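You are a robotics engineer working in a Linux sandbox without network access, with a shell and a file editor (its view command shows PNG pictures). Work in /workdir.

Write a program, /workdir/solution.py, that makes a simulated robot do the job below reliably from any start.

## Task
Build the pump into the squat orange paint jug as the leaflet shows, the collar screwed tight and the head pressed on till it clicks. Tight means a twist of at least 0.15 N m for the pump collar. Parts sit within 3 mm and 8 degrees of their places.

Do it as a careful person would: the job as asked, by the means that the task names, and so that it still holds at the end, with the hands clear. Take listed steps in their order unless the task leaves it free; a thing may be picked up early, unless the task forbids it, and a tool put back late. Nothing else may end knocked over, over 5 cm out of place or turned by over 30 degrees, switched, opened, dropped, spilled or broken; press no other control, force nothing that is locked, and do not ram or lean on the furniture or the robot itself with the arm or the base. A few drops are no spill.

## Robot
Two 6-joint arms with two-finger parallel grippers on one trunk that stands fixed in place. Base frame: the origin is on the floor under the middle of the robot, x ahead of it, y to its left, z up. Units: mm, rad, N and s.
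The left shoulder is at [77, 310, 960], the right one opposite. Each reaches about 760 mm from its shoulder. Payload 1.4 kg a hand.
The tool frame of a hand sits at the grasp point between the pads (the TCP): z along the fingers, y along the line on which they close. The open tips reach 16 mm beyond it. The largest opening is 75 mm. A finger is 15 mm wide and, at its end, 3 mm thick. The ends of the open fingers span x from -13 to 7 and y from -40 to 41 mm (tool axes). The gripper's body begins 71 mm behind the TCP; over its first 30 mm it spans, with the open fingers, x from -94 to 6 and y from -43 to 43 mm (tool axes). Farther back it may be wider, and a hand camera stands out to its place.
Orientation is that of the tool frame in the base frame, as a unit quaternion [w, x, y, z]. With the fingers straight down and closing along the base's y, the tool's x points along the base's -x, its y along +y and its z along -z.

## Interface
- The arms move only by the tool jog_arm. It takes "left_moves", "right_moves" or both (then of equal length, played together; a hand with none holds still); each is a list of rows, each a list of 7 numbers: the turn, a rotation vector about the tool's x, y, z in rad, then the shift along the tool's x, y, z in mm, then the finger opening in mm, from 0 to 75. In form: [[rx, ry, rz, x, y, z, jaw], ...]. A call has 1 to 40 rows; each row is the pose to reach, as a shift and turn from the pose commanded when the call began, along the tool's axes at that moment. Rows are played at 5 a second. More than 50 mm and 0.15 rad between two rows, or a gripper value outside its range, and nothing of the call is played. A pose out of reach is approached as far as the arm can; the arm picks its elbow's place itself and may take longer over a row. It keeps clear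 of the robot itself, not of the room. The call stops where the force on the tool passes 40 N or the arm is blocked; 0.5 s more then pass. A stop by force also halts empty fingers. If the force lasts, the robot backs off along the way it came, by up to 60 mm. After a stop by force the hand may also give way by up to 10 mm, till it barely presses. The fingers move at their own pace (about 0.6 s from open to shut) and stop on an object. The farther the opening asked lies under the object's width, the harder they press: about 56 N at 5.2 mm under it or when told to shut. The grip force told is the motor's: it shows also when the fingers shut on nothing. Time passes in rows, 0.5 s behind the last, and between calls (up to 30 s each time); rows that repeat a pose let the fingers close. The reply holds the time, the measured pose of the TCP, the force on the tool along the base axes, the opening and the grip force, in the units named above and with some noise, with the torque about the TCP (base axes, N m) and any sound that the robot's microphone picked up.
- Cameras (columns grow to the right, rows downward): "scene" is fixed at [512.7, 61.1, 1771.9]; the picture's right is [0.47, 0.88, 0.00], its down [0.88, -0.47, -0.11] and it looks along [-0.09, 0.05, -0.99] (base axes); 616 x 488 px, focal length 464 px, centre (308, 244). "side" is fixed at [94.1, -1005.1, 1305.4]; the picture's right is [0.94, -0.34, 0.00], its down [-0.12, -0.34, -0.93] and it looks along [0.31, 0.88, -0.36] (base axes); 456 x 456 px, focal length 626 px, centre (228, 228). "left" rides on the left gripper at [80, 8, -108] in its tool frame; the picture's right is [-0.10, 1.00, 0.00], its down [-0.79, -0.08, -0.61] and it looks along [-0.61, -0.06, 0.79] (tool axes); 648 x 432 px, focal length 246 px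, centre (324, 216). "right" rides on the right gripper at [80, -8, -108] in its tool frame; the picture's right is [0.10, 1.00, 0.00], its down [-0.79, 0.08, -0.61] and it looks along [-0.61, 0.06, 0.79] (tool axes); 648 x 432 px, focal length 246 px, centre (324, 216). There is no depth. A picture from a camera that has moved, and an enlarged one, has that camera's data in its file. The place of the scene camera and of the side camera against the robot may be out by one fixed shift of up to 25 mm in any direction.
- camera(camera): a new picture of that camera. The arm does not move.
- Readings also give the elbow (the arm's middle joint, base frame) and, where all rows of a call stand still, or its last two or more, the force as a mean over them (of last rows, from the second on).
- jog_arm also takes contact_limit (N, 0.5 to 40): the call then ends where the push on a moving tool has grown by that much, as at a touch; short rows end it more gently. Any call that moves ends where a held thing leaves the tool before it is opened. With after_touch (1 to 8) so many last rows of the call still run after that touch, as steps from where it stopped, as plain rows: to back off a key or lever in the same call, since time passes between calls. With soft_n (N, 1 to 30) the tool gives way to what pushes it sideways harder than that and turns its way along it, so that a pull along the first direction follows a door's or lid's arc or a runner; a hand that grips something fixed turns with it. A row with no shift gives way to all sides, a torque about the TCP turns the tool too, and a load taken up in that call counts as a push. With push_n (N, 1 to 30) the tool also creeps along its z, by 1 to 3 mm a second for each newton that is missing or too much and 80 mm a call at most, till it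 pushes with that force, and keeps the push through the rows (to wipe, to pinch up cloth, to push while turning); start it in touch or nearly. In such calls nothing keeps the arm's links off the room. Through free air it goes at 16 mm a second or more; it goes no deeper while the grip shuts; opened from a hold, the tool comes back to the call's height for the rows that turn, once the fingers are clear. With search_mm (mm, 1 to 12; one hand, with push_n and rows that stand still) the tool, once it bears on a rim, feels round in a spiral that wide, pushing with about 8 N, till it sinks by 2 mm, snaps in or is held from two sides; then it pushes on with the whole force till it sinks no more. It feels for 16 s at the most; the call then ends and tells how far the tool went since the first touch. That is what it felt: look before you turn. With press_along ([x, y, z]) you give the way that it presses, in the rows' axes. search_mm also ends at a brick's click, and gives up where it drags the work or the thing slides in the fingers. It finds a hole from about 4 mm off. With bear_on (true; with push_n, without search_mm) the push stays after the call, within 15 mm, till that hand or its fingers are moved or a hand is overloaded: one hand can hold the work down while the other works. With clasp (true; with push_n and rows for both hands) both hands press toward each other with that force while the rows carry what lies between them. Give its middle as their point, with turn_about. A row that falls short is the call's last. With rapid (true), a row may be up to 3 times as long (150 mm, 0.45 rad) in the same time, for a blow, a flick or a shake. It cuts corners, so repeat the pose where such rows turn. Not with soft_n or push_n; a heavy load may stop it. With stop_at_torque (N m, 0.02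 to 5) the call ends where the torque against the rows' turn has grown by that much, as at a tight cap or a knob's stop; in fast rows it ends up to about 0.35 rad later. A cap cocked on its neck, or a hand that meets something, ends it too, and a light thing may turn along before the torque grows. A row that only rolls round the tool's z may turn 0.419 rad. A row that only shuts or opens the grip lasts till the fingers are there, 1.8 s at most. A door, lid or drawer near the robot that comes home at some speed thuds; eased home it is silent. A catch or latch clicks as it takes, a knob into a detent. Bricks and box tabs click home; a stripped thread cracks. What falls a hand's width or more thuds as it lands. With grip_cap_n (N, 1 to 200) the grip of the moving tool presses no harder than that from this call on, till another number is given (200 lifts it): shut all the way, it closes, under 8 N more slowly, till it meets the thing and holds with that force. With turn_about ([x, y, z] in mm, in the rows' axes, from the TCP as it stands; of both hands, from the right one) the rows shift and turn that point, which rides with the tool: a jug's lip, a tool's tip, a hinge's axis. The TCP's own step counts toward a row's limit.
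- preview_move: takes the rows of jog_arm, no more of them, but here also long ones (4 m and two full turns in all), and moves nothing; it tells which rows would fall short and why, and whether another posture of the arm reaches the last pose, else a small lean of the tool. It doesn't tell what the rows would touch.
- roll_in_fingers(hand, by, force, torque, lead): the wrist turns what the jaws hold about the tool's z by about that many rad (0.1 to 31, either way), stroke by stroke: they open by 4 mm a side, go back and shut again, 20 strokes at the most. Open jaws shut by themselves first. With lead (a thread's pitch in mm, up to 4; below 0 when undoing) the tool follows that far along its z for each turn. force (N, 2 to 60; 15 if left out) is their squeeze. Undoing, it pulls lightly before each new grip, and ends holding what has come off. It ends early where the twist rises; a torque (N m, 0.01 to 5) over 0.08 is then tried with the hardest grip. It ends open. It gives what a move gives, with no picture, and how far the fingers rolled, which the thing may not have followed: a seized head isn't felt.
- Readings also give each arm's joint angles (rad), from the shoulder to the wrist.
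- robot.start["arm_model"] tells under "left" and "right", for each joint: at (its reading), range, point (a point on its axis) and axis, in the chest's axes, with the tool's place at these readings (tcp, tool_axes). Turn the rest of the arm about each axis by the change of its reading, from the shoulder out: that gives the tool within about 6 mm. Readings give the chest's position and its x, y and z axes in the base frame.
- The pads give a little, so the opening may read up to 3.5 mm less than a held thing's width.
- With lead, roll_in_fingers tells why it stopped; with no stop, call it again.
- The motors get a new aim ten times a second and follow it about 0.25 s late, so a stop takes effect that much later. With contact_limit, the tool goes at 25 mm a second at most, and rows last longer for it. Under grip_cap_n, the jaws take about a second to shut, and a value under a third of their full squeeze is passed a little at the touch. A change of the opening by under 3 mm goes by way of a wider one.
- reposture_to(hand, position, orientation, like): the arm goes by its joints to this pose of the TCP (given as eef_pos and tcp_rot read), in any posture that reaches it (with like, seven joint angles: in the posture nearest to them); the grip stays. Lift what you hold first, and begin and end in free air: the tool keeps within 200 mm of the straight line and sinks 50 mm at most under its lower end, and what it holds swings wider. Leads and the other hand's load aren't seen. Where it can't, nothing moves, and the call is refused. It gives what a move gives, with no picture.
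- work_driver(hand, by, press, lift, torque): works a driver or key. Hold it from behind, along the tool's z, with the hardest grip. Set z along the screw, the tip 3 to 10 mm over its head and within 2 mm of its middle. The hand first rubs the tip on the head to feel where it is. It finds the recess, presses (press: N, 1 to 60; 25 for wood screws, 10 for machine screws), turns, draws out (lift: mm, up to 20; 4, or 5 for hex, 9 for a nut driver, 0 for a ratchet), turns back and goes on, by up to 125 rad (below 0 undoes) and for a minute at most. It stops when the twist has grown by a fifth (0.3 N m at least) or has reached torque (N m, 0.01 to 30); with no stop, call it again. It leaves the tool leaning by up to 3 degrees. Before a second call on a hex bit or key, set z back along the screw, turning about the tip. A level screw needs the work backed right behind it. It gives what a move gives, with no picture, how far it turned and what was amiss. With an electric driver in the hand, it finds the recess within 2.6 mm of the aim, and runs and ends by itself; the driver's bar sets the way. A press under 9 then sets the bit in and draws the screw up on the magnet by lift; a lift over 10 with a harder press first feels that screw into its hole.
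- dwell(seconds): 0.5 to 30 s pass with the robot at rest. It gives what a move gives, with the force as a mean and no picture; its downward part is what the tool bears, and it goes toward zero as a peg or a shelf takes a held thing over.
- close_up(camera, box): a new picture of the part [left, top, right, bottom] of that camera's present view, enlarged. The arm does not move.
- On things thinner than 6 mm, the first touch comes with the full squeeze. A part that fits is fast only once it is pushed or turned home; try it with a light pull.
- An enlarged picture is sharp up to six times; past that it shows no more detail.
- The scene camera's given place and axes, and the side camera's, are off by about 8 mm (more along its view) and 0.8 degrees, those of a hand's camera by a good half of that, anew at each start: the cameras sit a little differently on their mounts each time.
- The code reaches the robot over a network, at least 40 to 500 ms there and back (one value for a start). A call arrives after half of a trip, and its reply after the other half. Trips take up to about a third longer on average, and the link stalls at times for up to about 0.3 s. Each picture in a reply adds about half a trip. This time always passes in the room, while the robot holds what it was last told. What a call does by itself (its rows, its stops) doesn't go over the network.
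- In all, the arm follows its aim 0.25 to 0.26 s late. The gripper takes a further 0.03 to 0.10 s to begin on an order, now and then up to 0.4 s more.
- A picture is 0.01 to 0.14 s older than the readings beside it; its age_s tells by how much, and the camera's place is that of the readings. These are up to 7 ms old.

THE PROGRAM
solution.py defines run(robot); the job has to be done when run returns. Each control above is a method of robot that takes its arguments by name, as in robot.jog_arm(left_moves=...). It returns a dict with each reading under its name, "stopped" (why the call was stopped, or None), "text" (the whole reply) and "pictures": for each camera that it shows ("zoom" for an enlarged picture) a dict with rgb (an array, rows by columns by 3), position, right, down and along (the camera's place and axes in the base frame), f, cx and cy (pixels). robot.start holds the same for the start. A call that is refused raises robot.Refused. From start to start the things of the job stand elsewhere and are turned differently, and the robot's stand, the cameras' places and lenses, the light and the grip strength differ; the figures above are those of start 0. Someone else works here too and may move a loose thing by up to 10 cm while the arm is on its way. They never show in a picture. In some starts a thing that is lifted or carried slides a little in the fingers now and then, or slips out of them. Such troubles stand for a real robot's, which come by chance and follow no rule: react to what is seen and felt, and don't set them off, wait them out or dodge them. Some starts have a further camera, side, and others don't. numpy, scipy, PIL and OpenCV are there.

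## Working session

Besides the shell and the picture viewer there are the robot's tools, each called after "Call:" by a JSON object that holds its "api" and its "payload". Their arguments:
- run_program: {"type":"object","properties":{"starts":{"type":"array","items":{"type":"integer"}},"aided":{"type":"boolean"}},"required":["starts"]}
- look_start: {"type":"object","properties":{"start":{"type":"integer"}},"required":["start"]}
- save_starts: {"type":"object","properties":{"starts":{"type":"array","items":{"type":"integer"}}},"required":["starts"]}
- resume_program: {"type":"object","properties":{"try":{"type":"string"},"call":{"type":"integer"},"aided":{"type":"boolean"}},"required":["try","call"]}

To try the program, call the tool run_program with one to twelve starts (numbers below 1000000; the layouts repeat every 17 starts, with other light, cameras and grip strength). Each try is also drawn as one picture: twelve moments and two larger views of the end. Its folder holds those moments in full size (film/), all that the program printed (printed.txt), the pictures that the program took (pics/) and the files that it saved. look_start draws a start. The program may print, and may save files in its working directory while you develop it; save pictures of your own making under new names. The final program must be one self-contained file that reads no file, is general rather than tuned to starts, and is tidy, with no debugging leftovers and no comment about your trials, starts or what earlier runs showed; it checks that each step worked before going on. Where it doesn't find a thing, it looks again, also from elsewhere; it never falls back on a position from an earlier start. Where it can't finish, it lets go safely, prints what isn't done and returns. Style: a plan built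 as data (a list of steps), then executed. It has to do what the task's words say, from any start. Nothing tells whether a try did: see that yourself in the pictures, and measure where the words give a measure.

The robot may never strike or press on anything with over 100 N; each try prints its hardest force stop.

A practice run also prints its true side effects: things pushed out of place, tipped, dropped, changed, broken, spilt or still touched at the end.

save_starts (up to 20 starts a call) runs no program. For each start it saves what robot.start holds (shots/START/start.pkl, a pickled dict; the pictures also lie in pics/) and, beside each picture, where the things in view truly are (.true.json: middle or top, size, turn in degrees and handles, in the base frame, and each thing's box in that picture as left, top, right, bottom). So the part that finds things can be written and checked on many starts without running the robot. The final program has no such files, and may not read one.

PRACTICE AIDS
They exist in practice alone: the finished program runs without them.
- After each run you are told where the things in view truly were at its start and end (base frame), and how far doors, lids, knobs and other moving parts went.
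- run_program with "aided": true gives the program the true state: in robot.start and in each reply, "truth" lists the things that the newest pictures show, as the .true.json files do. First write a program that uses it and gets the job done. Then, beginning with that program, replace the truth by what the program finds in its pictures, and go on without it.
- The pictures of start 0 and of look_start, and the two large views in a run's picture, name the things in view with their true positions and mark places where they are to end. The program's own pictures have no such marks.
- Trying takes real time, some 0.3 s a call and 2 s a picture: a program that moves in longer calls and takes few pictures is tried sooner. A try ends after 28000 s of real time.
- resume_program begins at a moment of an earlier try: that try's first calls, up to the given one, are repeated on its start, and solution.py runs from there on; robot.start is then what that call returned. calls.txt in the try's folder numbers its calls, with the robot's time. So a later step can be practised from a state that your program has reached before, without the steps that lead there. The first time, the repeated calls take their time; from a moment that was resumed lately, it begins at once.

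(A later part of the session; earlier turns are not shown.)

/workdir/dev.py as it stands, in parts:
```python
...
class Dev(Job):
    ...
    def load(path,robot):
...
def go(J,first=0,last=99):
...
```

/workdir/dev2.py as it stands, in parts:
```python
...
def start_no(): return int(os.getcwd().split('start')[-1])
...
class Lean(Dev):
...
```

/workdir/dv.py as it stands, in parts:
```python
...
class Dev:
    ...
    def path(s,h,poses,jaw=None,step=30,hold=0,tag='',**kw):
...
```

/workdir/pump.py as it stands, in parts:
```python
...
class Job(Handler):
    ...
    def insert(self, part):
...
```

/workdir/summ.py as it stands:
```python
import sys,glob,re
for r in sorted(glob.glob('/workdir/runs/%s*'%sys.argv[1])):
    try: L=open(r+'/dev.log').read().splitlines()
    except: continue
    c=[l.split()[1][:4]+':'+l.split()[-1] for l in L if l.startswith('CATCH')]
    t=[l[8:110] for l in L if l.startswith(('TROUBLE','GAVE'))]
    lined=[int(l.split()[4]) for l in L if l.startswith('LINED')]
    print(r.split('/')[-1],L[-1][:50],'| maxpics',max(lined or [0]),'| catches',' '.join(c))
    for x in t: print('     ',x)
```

Call:
{"api": "run_program", "payload": {"starts": [4075,4076,4077,4078,4079,4080,4081,4082,4083,4084,4085,4086]}}

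```text
start 4075: the program ran to its end; ended at 680 s after 332 calls; force stops 0; side effects: none; picture: runs/049_start4075/film.png
truly, at the start (base frame, mm): squat paint jug middle [567.0, -79.0, 807.0], turned -56.0 degrees; pump barrel middle [486.0, 187.0, 820.0], turned -85.0 degrees; valve ball middle [438.0, 107.0, 761.0], turned -175.0 degrees; pump spring middle [492.0, 112.0, 769.0], turned -175.0 degrees; pump piston middle [431.0, 182.0, 787.0], turned -175.0 degrees; dose ring middle [487.0, -311.0, 746.0], turned -147.0 degrees; pump collar middle [434.0, -174.0, 756.0], turned -127.0 degrees; pump head middle [573.0, -231.0, 776.0], turned 14.0 degrees; drying board middle [464.0, 150.0, 787.0], turned -85.0 degrees; peg block middle [572.0, -225.0, 758.0], turned -76.0 degrees
truly, at the end (base frame, mm): squat paint jug middle [564.0, -79.0, 807.0], turned -62.0 degrees; pump barrel middle [564.0, -79.0, 820.0], turned -104.0 degrees; valve ball middle [564.0, -79.0, 821.0], turned 137.0 degrees; pump spring middle [565.0, -80.0, 848.0], turned 155.0 degrees; pump piston middle [564.0, -79.0, 900.0], turned 144.0 degrees; dose ring middle [564.0, -79.0, 900.0], turned -127.0 degrees; pump collar middle [564.0, -79.0, 877.0], turned 52.0 degrees; pump head middle [540.0, -91.0, 937.0], turned -62.0 degrees; drying board middle [462.0, 150.0, 787.0], turned -84.0 degrees; peg block middle [572.0, -225.0, 758.0], turned -75.0 degrees
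HEAD off [-0.   0.4]
finished: calls 332 t 679.9 real 803

start 4076: the program ran to its end; ended at 644 s after 346 calls; force stops 0; side effects: none; picture: runs/049_start4076/film.png
truly, at the start (base frame, mm): squat paint jug middle [575.0, -28.0, 807.0], turned -98.0 degrees; pump barrel middle [498.0, 205.0, 820.0], turned -68.0 degrees; valve ball middle [474.0, 115.0, 761.0], turned -158.0 degrees; pump spring middle [525.0, 135.0, 769.0], turned -158.0 degrees; pump piston middle [447.0, 184.0, 787.0], turned -158.0 degrees; dose ring middle [381.0, -277.0, 746.0], turned 177.0 degrees; pump collar middle [452.0, -71.0, 756.0], turned -125.0 degrees; pump head middle [526.0, -218.0, 776.0], turned -34.0 degrees; peg block middle [530.0, -212.0, 758.0], turned -124.0 degrees; drying board middle [487.0, 163.0, 787.0], turned -68.0 degrees
truly, at the end (base frame, mm): squat paint jug middle [573.0, -24.0, 807.0], turned -111.0 degrees; pump barrel middle [573.0, -24.0, 820.0], turned -105.0 degrees; valve ball middle [573.0, -24.0, 821.0], turned 176.0 degrees; pump spring middle [572.0, -24.0, 848.0], turned 134.0 degrees; pump piston middle [573.0, -23.0, 900.0], turned 91.0 degrees; dose ring middle [573.0, -24.0, 900.0], turned -115.0 degrees; pump collar middle [573.0, -24.0, 877.0], turned 31.0 degrees; pump head middle [548.0, -14.0, 936.0], turned -110.0 degrees; drying board middle [486.0, 164.0, 787.0], turned -68.0 degrees; peg block middle [531.0, -213.0, 758.0], turned -125.0 degrees
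HEAD off [-0.2 -0.5]
HEAD off [-1.1 -0.4]
finished: calls 346 t 643.8 real 773

start 4077: the program ran to its end; ended at 652 s after 352 calls; force stops 0; side effects: none; picture: runs/049_start4077/film.png
truly, at the start (base frame, mm): squat paint jug middle [542.0, -64.0, 807.0], turned -104.0 degrees; pump barrel middle [516.0, 200.0, 820.0], turned -91.0 degrees; valve ball middle [460.0, 125.0, 761.0], turned 179.0 degrees; pump spring middle [515.0, 125.0, 769.0], turned 179.0 degrees; pump piston middle [461.0, 200.0, 787.0], turned 179.0 degrees; dose ring middle [505.0, -167.0, 746.0], turned 159.0 degrees; pump collar middle [410.0, -207.0, 756.0], turned -62.0 degrees; pump head middle [524.0, -274.0, 776.0], turned -38.0 degrees; peg block middle [528.0, -269.0, 758.0], turned -128.0 degrees; drying board middle [491.0, 165.0, 787.0], turned -91.0 degrees
truly, at the end (base frame, mm): squat paint jug middle [542.0, -54.0, 807.0], turned -123.0 degrees; pump barrel middle [542.0, -54.0, 820.0], turned -156.0 degrees; valve ball middle [542.0, -54.0, 821.0], turned 133.0 degrees; pump spring middle [542.0, -54.0, 848.0], turned 113.0 degrees; pump piston middle [542.0, -53.0, 900.0], turned 65.0 degrees; dose ring middle [542.0, -54.0, 900.0], turned 169.0 degrees; pump collar middle [542.0, -54.0, 877.0], turned -14.0 degrees; pump head middle [520.0, -39.0, 936.0], turned -123.0 degrees; drying board middle [490.0, 165.0, 787.0], turned -90.0 degrees; peg block middle [527.0, -269.0, 758.0], turned -128.0 degrees
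HEAD off [ 0.3 -0.4]
HEAD off [-0.6 -0.2]
finished: calls 352 t 652.2 real 769

start 4078: the program ran to its end; ended at 681 s after 362 calls; force stops 0; side effects: none; picture: runs/049_start4078/film.png
truly, at the start (base frame, mm): squat paint jug middle [549.0, -79.0, 807.0], turned -124.0 degrees; pump barrel middle [576.0, 180.0, 820.0], turned -84.0 degrees; valve ball middle [529.0, 99.0, 761.0], turned -174.0 degrees; pump spring middle [584.0, 105.0, 769.0], turned -174.0 degrees; pump piston middle [522.0, 174.0, 787.0], turned -174.0 degrees; dose ring middle [434.0, -278.0, 746.0], turned 178.0 degrees; pump collar middle [429.0, -157.0, 756.0], turned -100.0 degrees; pump head middle [512.0, -261.0, 776.0], turned 15.0 degrees; peg block middle [510.0, -254.0, 758.0], turned -75.0 degrees; drying board middle [555.0, 142.0, 787.0], turned -84.0 degrees
truly, at the end (base frame, mm): squat paint jug middle [546.0, -78.0, 807.0], turned -136.0 degrees; pump barrel middle [547.0, -78.0, 820.0], turned -125.0 degrees; valve ball middle [547.0, -78.0, 821.0], turned 154.0 degrees; pump spring middle [547.0, -78.0, 848.0], turned 152.0 degrees; pump piston middle [547.0, -78.0, 900.0], turned 79.0 degrees; dose ring middle [547.0, -77.0, 900.0], turned -162.0 degrees; pump collar middle [546.0, -78.0, 877.0], turned 66.0 degrees; pump head middle [528.0, -58.0, 936.0], turned -135.0 degrees; peg block middle [510.0, -254.0, 758.0], turned -75.0 degrees; drying board middle [553.0, 143.0, 787.0], turned -83.0 degrees
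HEAD off [-0.2  0.4]
HEAD off [0.2 0.2]
finished: calls 362 t 680.6 real 793

start 4079: the program ran to its end; ended at 788 s after 360 calls; force stops 0; side effects: none; picture: runs/049_start4079/film.png
truly, at the start (base frame, mm): squat paint jug middle [560.0, -56.0, 807.0], turned -100.0 degrees; pump barrel middle [560.0, 160.0, 820.0], turned -102.0 degrees; valve ball middle [490.0, 99.0, 761.0], turned 168.0 degrees; pump spring middle [544.0, 87.0, 769.0], turned 168.0 degrees; pump piston middle [506.0, 172.0, 787.0], turned 168.0 degrees; dose ring middle [552.0, -155.0, 746.0], turned 154.0 degrees; pump collar middle [406.0, -193.0, 756.0], turned -109.0 degrees; pump head middle [571.0, -256.0, 776.0], turned -12.0 degrees; peg block middle [572.0, -249.0, 758.0], turned -102.0 degrees; drying board middle [528.0, 131.0, 787.0], turned -102.0 degrees
truly, at the end (base frame, mm): squat paint jug middle [559.0, -55.0, 807.0], turned -107.0 degrees; pump barrel middle [559.0, -56.0, 820.0], turned -137.0 degrees; valve ball middle [559.0, -56.0, 821.0], turned 148.0 degrees; pump spring middle [560.0, -56.0, 848.0], turned 153.0 degrees; pump piston middle [559.0, -56.0, 900.0], turned 88.0 degrees; dose ring middle [559.0, -56.0, 900.0], turned 165.0 degrees; pump collar middle [559.0, -55.0, 877.0], turned 92.0 degrees; pump head middle [533.0, -48.0, 936.0], turned -107.0 degrees; peg block middle [571.0, -250.0, 758.0], turned -101.0 degrees; drying board middle [527.0, 132.0, 787.0], turned -102.0 degrees
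HEAD off [-0.  -0.2]
HEAD off [-0.4  0.2]
finished: calls 360 t 787.3 real 907

start 4080: the program ran to its end; ended at 825 s after 356 calls; force stops 0; side effects: none; picture: runs/049_start4080/film.png
truly, at the start (base frame, mm): squat paint jug middle [612.0, -81.0, 807.0], turned -88.0 degrees; pump barrel middle [500.0, 181.0, 820.0], turned -96.0 degrees; valve ball middle [437.0, 112.0, 761.0], turned 174.0 degrees; pump spring middle [492.0, 106.0, 769.0], turned 174.0 degrees; pump piston middle [445.0, 187.0, 787.0], turned 174.0 degrees; dose ring middle [508.0, -175.0, 746.0], turned -169.0 degrees; pump collar middle [442.0, -209.0, 756.0], turned -73.0 degrees; pump head middle [530.0, -267.0, 776.0], turned -4.0 degrees; drying board middle [471.0, 149.0, 787.0], turned -96.0 degrees; peg block middle [531.0, -261.0, 758.0], turned -94.0 degrees
truly, at the end (base frame, mm): squat paint jug middle [612.0, -78.0, 807.0], turned -104.0 degrees; pump barrel middle [613.0, -78.0, 820.0], turned -128.0 degrees; valve ball middle [613.0, -78.0, 821.0], turned 169.0 degrees; pump spring middle [613.0, -79.0, 848.0], turned 130.0 degrees; pump piston middle [612.0, -78.0, 900.0], turned 54.0 degrees; dose ring middle [612.0, -78.0, 900.0], turned -170.0 degrees; pump collar middle [612.0, -78.0, 877.0], turned 91.0 degrees; pump head middle [586.0, -72.0, 936.0], turned -103.0 degrees; peg block middle [531.0, -261.0, 758.0], turned -94.0 degrees; drying board middle [471.0, 149.0, 787.0], turned -96.0 degrees
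HEAD off [ 0.3 -0.2]
HEAD off [-0.4 -0.2]
finished: calls 356 t 824.5 real 888

start 4081: the program ran to its end; ended at 701 s after 384 calls; force stops 0; side effects: none; picture: runs/049_start4081/film.png
truly, at the start (base frame, mm): squat paint jug middle [604.0, -36.0, 807.0], turned -94.0 degrees; pump barrel middle [486.0, 133.0, 820.0], turned -99.0 degrees; valve ball middle [420.0, 68.0, 761.0], turned 171.0 degrees; pump spring middle [474.0, 59.0, 769.0], turned 171.0 degrees; pump piston middle [432.0, 142.0, 787.0], turned 171.0 degrees; dose ring middle [491.0, -246.0, 746.0], turned -158.0 degrees; pump collar middle [521.0, -177.0, 756.0], turned -89.0 degrees; pump head middle [612.0, -182.0, 776.0], turned 9.0 degrees
truly, at the end (base frame, mm): squat paint jug middle [603.0, -30.0, 807.0], turned -108.0 degrees; pump barrel middle [603.0, -31.0, 820.0], turned -123.0 degrees; pump spring middle [602.0, -30.0, 848.0], turned 144.0 degrees; pump piston middle [603.0, -30.0, 900.0], turned 113.0 degrees; dose ring middle [603.0, -30.0, 900.0], turned -154.0 degrees; pump collar middle [603.0, -30.0, 877.0], turned 85.0 degrees; pump head middle [578.0, -21.0, 936.0], turned -110.0 degrees; drying board middle [456.0, 103.0, 787.0], turned -99.0 degrees
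HEAD off [-0.2  0. ]
HEAD off [-0.1  0. ]
HEAD off [-0.5 -0.1]
finished: calls 384 t 701.0 real 855

start 4082: the program ran to its end; ended at 715 s after 362 calls; force stops 0; side effects: none; picture: runs/049_start4082/film.png
truly, at the start (base frame, mm): squat paint jug middle [601.0, -59.0, 807.0], turned -59.0 degrees; pump barrel middle [483.0, 197.0, 820.0], turned -71.0 degrees; valve ball middle [456.0, 108.0, 761.0], turned -161.0 degrees; pump spring middle [508.0, 126.0, 769.0], turned -161.0 degrees; pump piston middle [431.0, 179.0, 787.0], turned -161.0 degrees; dose ring middle [445.0, -314.0, 746.0], turned 158.0 degrees; pump collar middle [460.0, -72.0, 756.0], turned -90.0 degrees; pump head middle [505.0, -241.0, 776.0], turned -6.0 degrees; drying board middle [471.0, 156.0, 787.0], turned -71.0 degrees; peg block middle [505.0, -234.0, 758.0], turned -96.0 degrees
truly, at the end (base frame, mm): squat paint jug middle [600.0, -56.0, 807.0], turned -71.0 degrees; pump barrel middle [601.0, -56.0, 820.0], turned -93.0 degrees; valve ball middle [601.0, -56.0, 821.0], turned 145.0 degrees; pump spring middle [601.0, -56.0, 848.0], turned 166.0 degrees; pump piston middle [600.0, -56.0, 900.0], turned 138.0 degrees; dose ring middle [600.0, -57.0, 900.0], turned 175.0 degrees; pump collar middle [600.0, -56.0, 877.0], turned 57.0 degrees; pump head middle [575.0, -65.0, 936.0], turned -70.0 degrees; peg block middle [505.0, -234.0, 758.0], turned -95.0 degrees; drying board middle [470.0, 156.0, 787.0], turned -70.0 degrees
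HEAD off [0.1 0.1]
HEAD off [-0.2 -0.3]
finished: calls 362 t 715.2 real 845

start 4083: the program ran to its end; ended at 829 s after 421 calls; force stops 0; side effects: none; picture: runs/049_start4083/film.png
truly, at the start (base frame, mm): squat paint jug middle [601.0, -25.0, 807.0], turned -86.0 degrees; pump barrel middle [474.0, 198.0, 820.0], turned -105.0 degrees; valve ball middle [401.0, 139.0, 761.0], turned 165.0 degrees; pump spring middle [455.0, 125.0, 769.0], turned 165.0 degrees; pump piston middle [421.0, 212.0, 787.0], turned 165.0 degrees; dose ring middle [479.0, -302.0, 746.0], turned -172.0 degrees; pump collar middle [488.0, -181.0, 756.0], turned -82.0 degrees; pump head middle [609.0, -184.0, 776.0], turned 18.0 degrees; drying board middle [441.0, 170.0, 787.0], turned -105.0 degrees
truly, at the end (base frame, mm): squat paint jug middle [601.0, -13.0, 807.0], turned -106.0 degrees; pump barrel middle [601.0, -13.0, 820.0], turned -162.0 degrees; valve ball middle [601.0, -13.0, 821.0], turned 176.0 degrees; pump spring middle [601.0, -13.0, 848.0], turned 126.0 degrees; pump piston middle [601.0, -12.0, 900.0], turned 18.0 degrees; dose ring middle [601.0, -13.0, 900.0], turned -143.0 degrees; pump collar middle [601.0, -13.0, 877.0], turned 75.0 degrees; pump head middle [575.0, -5.0, 936.0], turned -105.0 degrees; drying board middle [440.0, 171.0, 787.0], turned -105.0 degrees
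HEAD off [-0.1 -0.3]
HEAD off [-0.7  1.2]
finished: calls 421 t 828.5 real 949

start 4084: the program ran to its end; ended at 881 s after 421 calls; force stops 0; side effects: none; picture: runs/049_start4084/film.png
truly, at the start (base frame, mm): squat paint jug middle [595.0, -62.0, 807.0], turned -150.0 degrees; pump barrel middle [581.0, 141.0, 820.0], turned -127.0 degrees; valve ball middle [492.0, 114.0, 761.0], turned 143.0 degrees; pump spring middle [536.0, 81.0, 769.0], turned 143.0 degrees; pump piston middle [538.0, 174.0, 787.0], turned 143.0 degrees; dose ring middle [301.0, -88.0, 746.0], turned 142.0 degrees; pump collar middle [372.0, -30.0, 756.0], turned -159.0 degrees; pump head middle [405.0, -137.0, 776.0], turned -28.0 degrees; peg block middle [408.0, -131.0, 758.0], turned -118.0 degrees; drying board middle [540.0, 128.0, 787.0], turned -127.0 degrees
truly, at the end (base frame, mm): squat paint jug middle [592.0, -58.0, 807.0], turned -166.0 degrees; pump barrel middle [592.0, -58.0, 820.0], turned -171.0 degrees; valve ball middle [592.0, -58.0, 821.0], turned 117.0 degrees; pump spring middle [592.0, -58.0, 848.0], turned 95.0 degrees; pump piston middle [592.0, -58.0, 900.0], turned 3.0 degrees; dose ring middle [592.0, -58.0, 900.0], turned 74.0 degrees; pump collar middle [592.0, -58.0, 877.0], turned -25.0 degrees; pump head middle [586.0, -32.0, 936.0], turned -166.0 degrees; peg block middle [409.0, -131.0, 758.0], turned -118.0 degrees; drying board middle [540.0, 129.0, 787.0], turned -127.0 degrees
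HEAD off [ 0.  -0.6]
TROUBLE call 369 pic 133 Lost('it has lost the head')
HEAD off [-0.7  0.4]
HEAD off [-0.4  0.1]
finished: calls 421 t 880.3 real 984

start 4085: the program ran to its end; ended at 701 s after 368 calls; force stops 0; side effects: none; picture: runs/049_start4085/film.png
truly, at the start (base frame, mm): squat paint jug middle [555.0, -93.0, 807.0], turned -116.0 degrees; pump barrel middle [507.0, 103.0, 820.0], turned -93.0 degrees; valve ball middle [448.0, 32.0, 761.0], turned 177.0 degrees; pump spring middle [503.0, 29.0, 769.0], turned 177.0 degrees; pump piston middle [452.0, 107.0, 787.0], turned 177.0 degrees; dose ring middle [427.0, -298.0, 746.0], turned -175.0 degrees; pump collar middle [437.0, -189.0, 756.0], turned -74.0 degrees; pump head middle [570.0, -241.0, 776.0], turned -18.0 degrees; drying board middle [480.0, 70.0, 787.0], turned -93.0 degrees; peg block middle [572.0, -235.0, 758.0], turned -108.0 degrees
truly, at the end (base frame, mm): squat paint jug middle [552.0, -94.0, 807.0], turned -123.0 degrees; pump barrel middle [553.0, -94.0, 820.0], turned -126.0 degrees; valve ball middle [553.0, -94.0, 821.0], turned -128.0 degrees; pump spring middle [553.0, -95.0, 848.0], turned 152.0 degrees; pump piston middle [552.0, -94.0, 900.0], turned 83.0 degrees; dose ring middle [553.0, -94.0, 900.0], turned 174.0 degrees; pump collar middle [552.0, -94.0, 877.0], turned 90.0 degrees; pump head middle [530.0, -80.0, 937.0], turned -123.0 degrees; peg block middle [572.0, -235.0, 758.0], turned -108.0 degrees; drying board middle [479.0, 69.0, 787.0], turned -93.0 degrees
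HEAD off [ 0.6 -0.4]
HEAD off [0.2 0.2]
finished: calls 368 t 701.2 real 779

start 4086: the program ran to its end; ended at 887 s after 381 calls; force stops 0; side effects: none; picture: runs/049_start4086/film.png
truly, at the start (base frame, mm): squat paint jug middle [599.0, -41.0, 807.0], turned -85.0 degrees; pump barrel middle [482.0, 173.0, 820.0], turned -93.0 degrees; valve ball middle [423.0, 101.0, 761.0], turned 177.0 degrees; pump spring middle [478.0, 98.0, 769.0], turned 177.0 degrees; pump piston middle [427.0, 176.0, 787.0], turned 177.0 degrees; dose ring middle [394.0, -185.0, 746.0], turned -156.0 degrees; pump collar middle [465.0, -59.0, 756.0], turned -100.0 degrees; pump head middle [577.0, -189.0, 776.0], turned -2.0 degrees; drying board middle [455.0, 139.0, 787.0], turned -93.0 degrees
truly, at the end (base frame, mm): squat paint jug middle [597.0, -41.0, 807.0], turned -99.0 degrees; pump barrel middle [598.0, -41.0, 820.0], turned -125.0 degrees; valve ball middle [598.0, -41.0, 821.0], turned 129.0 degrees; pump spring middle [598.0, -42.0, 848.0], turned 144.0 degrees; pump piston middle [598.0, -41.0, 900.0], turned 137.0 degrees; dose ring middle [597.0, -41.0, 900.0], turned -117.0 degrees; pump collar middle [597.0, -41.0, 877.0], turned 55.0 degrees; pump head middle [571.0, -37.0, 936.0], turned -98.0 degrees; drying board middle [455.0, 140.0, 787.0], turned -93.0 degrees; peg block middle [576.0, -182.0, 758.0], turned -91.0 degrees
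HEAD off [ 0.2 -0.1]
HEAD off [-0.1  0.4]
finished: calls 381 t 886.8 real 975
```

```bash
cd /workdir && python3 summ.py 049 | cut -c1-170; grep -n -B22 -A6 TROUBLE runs/049_start4084/dev.log | cut -c1-190; for r in 4083 4077; do sed -n '/===== 7/,/===== 8/p' runs/049_start$r/dev.log | grep -E "PULL|LABEL|STROKE|bear" | cut -c1-170; done
```

```text
049_start4075 finished: calls 332 t 679.9 real 803 | maxpics 7 | catches 
049_start4076 finished: calls 346 t 643.8 real 773 | maxpics 6 | catches 
049_start4077 finished: calls 352 t 652.2 real 769 | maxpics 4 | catches coll:133.3
049_start4078 finished: calls 362 t 680.6 real 793 | maxpics 4 | catches spri:148.2
049_start4079 finished: calls 360 t 787.3 real 907 | maxpics 6 | catches 
049_start4080 finished: calls 356 t 824.5 real 888 | maxpics 5 | catches 
049_start4081 finished: calls 384 t 701.0 real 855 | maxpics 6 | catches 
049_start4082 finished: calls 362 t 715.2 real 845 | maxpics 4 | catches coll:132.6 ring:193.5
049_start4083 finished: calls 421 t 828.5 real 949 | maxpics 7 | catches 
049_start4084 finished: calls 421 t 880.3 real 984 | maxpics 4 | catches 
      call 369 pic 133 Lost('it has lost the head')
049_start4085 finished: calls 368 t 701.2 real 779 | maxpics 15 | catches 
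049_start4086 finished: calls 381 t 886.8 real 975 | maxpics 6 | catches coll:133.5
388-===== 10 turn the spout over the label
389-p125 #355 left f1050 0.2s dtool [-0.   0.2 -0.3] jug:169/0.95 collar:147/0.96
390-LABEL -165.5 sd 0.45 None
391-STROKE head right lean 65 yaw 76 asked -108 gets -105
392-  #356 drive l 21 asked [-194.9  282.8  -32.6] err [ 1.3 -0.1  1.1] F [2.2 1.5 0.8] w 75.0 q3 2.1
393-  #357 drive r 32 asked [  1.2 -11.7  10.4] err [-2.5 -0.2 -0.6] F [2.5 0.6 0.2] w 63.2 q3 1.0
394-p126 #358 right f245 0.2s dtool [-0.2 -0.9  3.5] piston:16/0.95 ring:47/0.96 head:174/0.94 board:55/0.95 rightF:65/0.99 rightF:68/0.98
395-  #359 drive r 8 asked [  1.1   1.9 -32.9] err [ 0.9 -0.6  3. ] F [-0.8 -0.7  0.2] w 47.2 q3 1.1
396-  #360 settle r True calls 2 from [-1.1 -1.8 33. ] left [-0.8 -1.   0.1] tol 2.0 2.5
397-p127 #361 right f667 0.3s dtool [ 0.2 -1.9  0.1] piston:41/0.98 ring:86/0.93 head:357/0.88 rightF:100/0.95 rightF:120/0.93
398-  #362 drive r 6 asked [  0.7   3.  -14.8] err [0.7 0.2 0.7] F [-0.9 -0.2  1.2] w 47.2 q3 1.1
399-  #362 settle r True calls 1 from [-0.7 -3.  14.8] left [0.8 0.2 0.7] tol 1.5 2.5
400-p128 #363 right f869 0.3s dtool [-0.1 -0.6  0.3] piston:32/0.96 head:423/0.86 rightF:116/0.93 rightF:147/0.90
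401-  #364 settle r True calls 1 from [ 0.6 -0.3  6.1] left [ 0.6 -0.4  0.8] tol 1.0 1.0
402-  #365 jaws r 0 -> 31.1 F [1.3 0.  0.6] grip 56.8
403-  #366 bear r 36 push 1 asked [-6.6 14.9  0. ] err [ 2.7 -2.1  0.7] F [-2.7 -4.5 -0.4] T10 [ 0.  -0.2  0. ] w 31.1
404-  #367 jaws r 46.6 -> 45.9 F [-0.4 -2.   0.2] grip 0.1
405-  #368 drive r 9 asked [-0.  -0.  34.9] err [ 1.4 -0.5  1. ] F [ 0.7 -0.3 -0.5] w 45.9 q3 1.0
406-p129 #369 left f1473 0.2s dtool [-2.9 -7.4 -4.8] jug:17/0.47 collar:77/0.46 ring:12/0.96 head:42/0.44 leftF:133/0.96
407-p130 #369 left f1473 0.1s dtool [-3.7 -6.5 -4.6] jug:17/0.49 collar:75/0.44 ring:11/0.93 head:45/0.47 leftF:133/0.96
408-p131 #369 left f1473 0.1s dtool [-4.8 -8.8 -8.7] jug:18/0.53 piston:15/0.54 collar:135/0.21 ring:67/0.57 head:198/0.18 leftF:133/0.96
409-p132 #369 left f1473 0.2s dtool [-0.6 -2.8 -5.8] jug:20/0.63 piston:45/0.31 collar:197/0.48 ring:59/0.53 head:103/0.52 leftF:133/0.96
410:TROUBLE call 369 pic 133 Lost('it has lost the head')
411-p133 #370 scene f556 0.1s dtool jug:12/0.98 head:9/0.58 board:172/0.95 block:27/0.85
412-SPOT jug scene False [594.3 -61.4 740.7] yaw 0 None
413-p134 #371 left f245 0.2s dtool [2.2 0.  1. ] jug:34/0.95 board:150/0.97 block:46/0.93 leftF:67/0.99 leftF:65/0.98
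414-p135 #372 left f964 0.2s dtool [-0.9  1.9 -1.2] jug:130/0.95 collar:12/0.99 board:573/0.97 block:98/0.91 leftF:118/0.92
415-SPOT jug left True [592.2 -60.  740.6] yaw 0 None
416-p136 #373 left f1473 0.2s dtool [0.1 0.3 0.2] jug:192/0.92 collar:19/0.97 board:189/0.95 leftF:166/0.89
STROKE collar left lean 55 yaw 0 asked -57 gets -57
LABEL -89.6 sd 0.35 None
  #281 bear l 19 push 18 asked [0.1 1.6 0. ] err [-0.7 -0.4 -3.2] F [ 1.2 -1.5  6.2] T10 [-1.7 -0.8  0.4] w 46.7
PULL Tz 0.04 slip 0
LABEL -89.5 sd 0.34 None
  #283 bear l 19 push 18 asked [1.2 2.2 3.2] err [-0.9 -0.9 -3.4] F [ 1.3 -1.7  4.3] T10 [-0.9 -1.2  0.2] w 46.7
PULL Tz 0.02 slip 0
LABEL -89.5 sd 0.34 None
  #285 bear l 19 push 18 asked [1.5 2.7 3.4] err [-1.6 -1.  -5.1] F [-1.6  0.1  7.2] T10 [-1.2 -0.3  1.4] w 46.6
PULL Tz 0.14 slip 0
LABEL -89.4 sd 0.34 None
  #287 bear l 19 push 18 asked [1.7 2.2 5.1] err [-2.2  1.9 -6.2] F [-4.5  2.6  7.9] T10 [ 0.2 -1.9  1.4] w 46.1
PULL Tz 0.14 slip 0
LABEL -94.4 sd 0.33 None
  #289 bear l 19 push 18 asked [ 1.  -0.1  6.2] err [ 0.1  4.1 -6.3] F [-0.3 -0.3  8.5] T10 [ 0.7 -0.5  2. ] w 46.1
PULL Tz 0.20 slip 0
LABEL -104.1 sd 0.33 None
  #291 bear l 3 push 3 asked [0. 0. 0.] err [1.1 0.3 2.9] F [-3.  -0.1  0.1] T10 [ 1.  -1.6  1. ] w 46.1
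STROKE collar right lean 45 yaw 55 asked -57 gets -57
LABEL -114.0 sd 0.39 None
  #258 bear r 19 push 18 asked [-1.   0.8  0. ] err [ 0.2  0.5 -2.8] F [ 1.9 -0.6  4.6] T10 [ 0.7 -1.7  2.4] w 46.4
PULL Tz 0.24 slip 0
LABEL -114.0 sd 0.33 None
  #260 bear r 19 push 18 asked [-1.   0.9  2.8] err [-1.   0.7 -3.4] F [-0.4 -1.3  4.6] T10 [-0.1 -1.3  2.9] w 46.2
PULL Tz 0.29 slip 0
LABEL -121.7 sd 0.35 None
  #262 bear r 3 push 3 asked [0. 0. 0.] err [1.  0.7 1. ] F [-1.3 -1.2 -0.7] T10 [-0.2 -1.1 -0.5] w 46.2
```

```bash
cd /workdir && ls -d runs/*4033 runs/*2010; for r in 040_start4033 034_start2010; do grep -E "SAVED (9|10)|STATE head" runs/$r/dev.log | cut -c1-120; done
cat > solution.py <<'E'
import sys; sys.path.insert(0,'/workdir')
from dev2 import *
def run(robot):
    J=Dev.load({4033:'040_start4033',2010:'034_start2010'}[start_no()]+'/state_10.pkl',robot); go(J,10)
E
python3 - <<'E'
import sys; sys.path.insert(0,'/workdir')
from dev2 import *
ref=pickle.load(open('runs/049_start4084/state_10.pkl','rb'))[0]
for r in ('040_start4033','034_start2010'):
    s,n,st=pickle.load(open('runs/%s/state_10.pkl'%r,'rb'))
    print(r,n,type(s),set(vars(ref))-set(vars(s)),set(vars(ref.arms[0]))-set(vars(s.arms[0])),set(vars(ref.jug))-set(vars(s.jug)),set(vars(ref.belief))-set(vars(s.belief)),set(vars(ref.arms[0].friction))-set(vars(s.arms[0].friction)))
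E
```

```text
runs/034_start2010
runs/040_start4033
runs/041_start4033
runs/042_start4033
STATE head world [587.2 -55.8 923.6] in jug [ -0.6  -0.  183. ] tilt 2.3 yaw -77 truth None None None None jug None None
SAVED 9 at call 325
STATE head world [589.3 -50.9 924.3] in jug [ -1.5   1.7 183.7] tilt 3.2 yaw -164 truth None None None None jug None Non
SAVED 10 at call 359
STATE head world [589.3 -59.1 923.6] in jug [ -1.1  -0.1 182.9] tilt 2.3 yaw -78 truth None None None None jug None None
SAVED 9 at call 339
STATE head world [590.7 -58.9 924.1] in jug [ -1.6   1.2 183.5] tilt 2.6 yaw -157 truth None None None None jug None Non
SAVED 10 at call 379
040_start4033 359 <class 'dev.Dev'> {'when', 'count'} set() set() set() set()
034_start2010 379 <class 'dev.Dev'> {'when', 'count'} set() set() set() set()
```

Call:
{"api": "resume_program", "payload": {"try": "040_start4033", "call": 359}}

```text
refused: try: one of 049_start4076, 049_start4077, 049_start4075, 049_start4085, 049_start4082, 049_start4078, 049_start4081, 049_start4079, 049_start4080, 049_start4083, 049_start4084, 049_start4086
```

Call:
{"api": "resume_program", "payload": {"try": "034_start2010", "call": 379}}

```text
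refused: try: one of 049_start4076, 049_start4077, 049_start4075, 049_start4085, 049_start4082, 049_start4078, 049_start4081, 049_start4079, 049_start4080, 049_start4083, 049_start4084, 049_start4086
```

```bash
cd /workdir && for f in runs/0{33,34,37,38,39,40,43,45,46,47,49}_*/dev.log; do if ! grep -qE "INJECT (sink|pinch|back|jug|shift|low|lifted|over)" $f; then grep -H TROUBLE $f | sed 's/runs\///; s/\/dev.log:TROUBLE//' | cut -c1-120; fi; done
cat > solution.py <<'E'
import sys; sys.path.insert(0,'/workdir')
from dev2 import *
def run(robot):
    J=Lean(robot); go(J)
E
```

```text
033_start1021 call 136 pic 59 Lost('it has lost the collar')
033_start1024 call 113 pic 53 Trouble("the spring is stuck in the barrel's mouth")
033_start1024 call 125 pic 59 Trouble('the fingers closed to 26.2 mm on the spring')
033_start1027 call 65 pic 33 Lost('it has lost the ball')
034_start2005 call 293 pic 108 Lost('it has lost the ring')
037_start4012 call 41 pic 21 Lost('it has lost the barrel')
037_start4012 call 361 pic 134 Trouble('the head has not found the stem')
037_start4013 call 137 pic 60 Lost('it has lost the collar')
037_start4013 call 314 pic 130 Lost('it has lost the head')
037_start4013 call 316 pic 133 Lost('it has lost the head')
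037_start4014 call 181 pic 75 Lost('it has lost the collar')
038_start4020 call 49 pic 24 Trouble('the barrel sticks on its way down')
038_start4020 call 86 pic 41 Trouble('the barrel sticks on its way down')
039_start4020 call 139 pic 63 Trouble('the collar has been moved')
039_start4020 call 141 pic 67 Trouble('the collar has been moved')
040_start4027 call 83 pic 40 Trouble('the spring has been moved')
040_start4027 call 100 pic 54 Lost('it has lost the jug')
040_start4030 call 282 pic 108 Trouble('the collar is not tight')
040_start4032 call 31 pic 14 Trouble('the jug has been moved')
043_start4038 call 25 pic 17 Trouble('the jug has been moved')
043_start4043 call 157 pic 65 Trouble('the collar has been moved')
043_start4044 call 85 pic 57 Lost('it has lost the spring')
043_start4044 call 97 pic 70 Trouble('the right arm was stopped: it has met something')
043_start4044 call 144 pic 97 Lost('it has lost the piston')
043_start4044 call 154 pic 111 Lost('it has lost the piston')
043_start4044 call 159 pic 117 Lost('it has lost the piston')
043_start4044 call 163 pic 123 Lost('it has lost the piston')
043_start4048 call 29 pic 17 Trouble('the jug has been moved')
045_start4053 call 333 pic 125 Lost('it has lost the head')
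045_start4056 call 264 pic 107 Lost('it has lost the ring')
047_start4065 call 147 pic 62 Trouble('the collar has been moved')
047_start4073 call 170 pic 70 Lost('it has lost the collar')
049_start4084 call 369 pic 133 Lost('it has lost the head')
```

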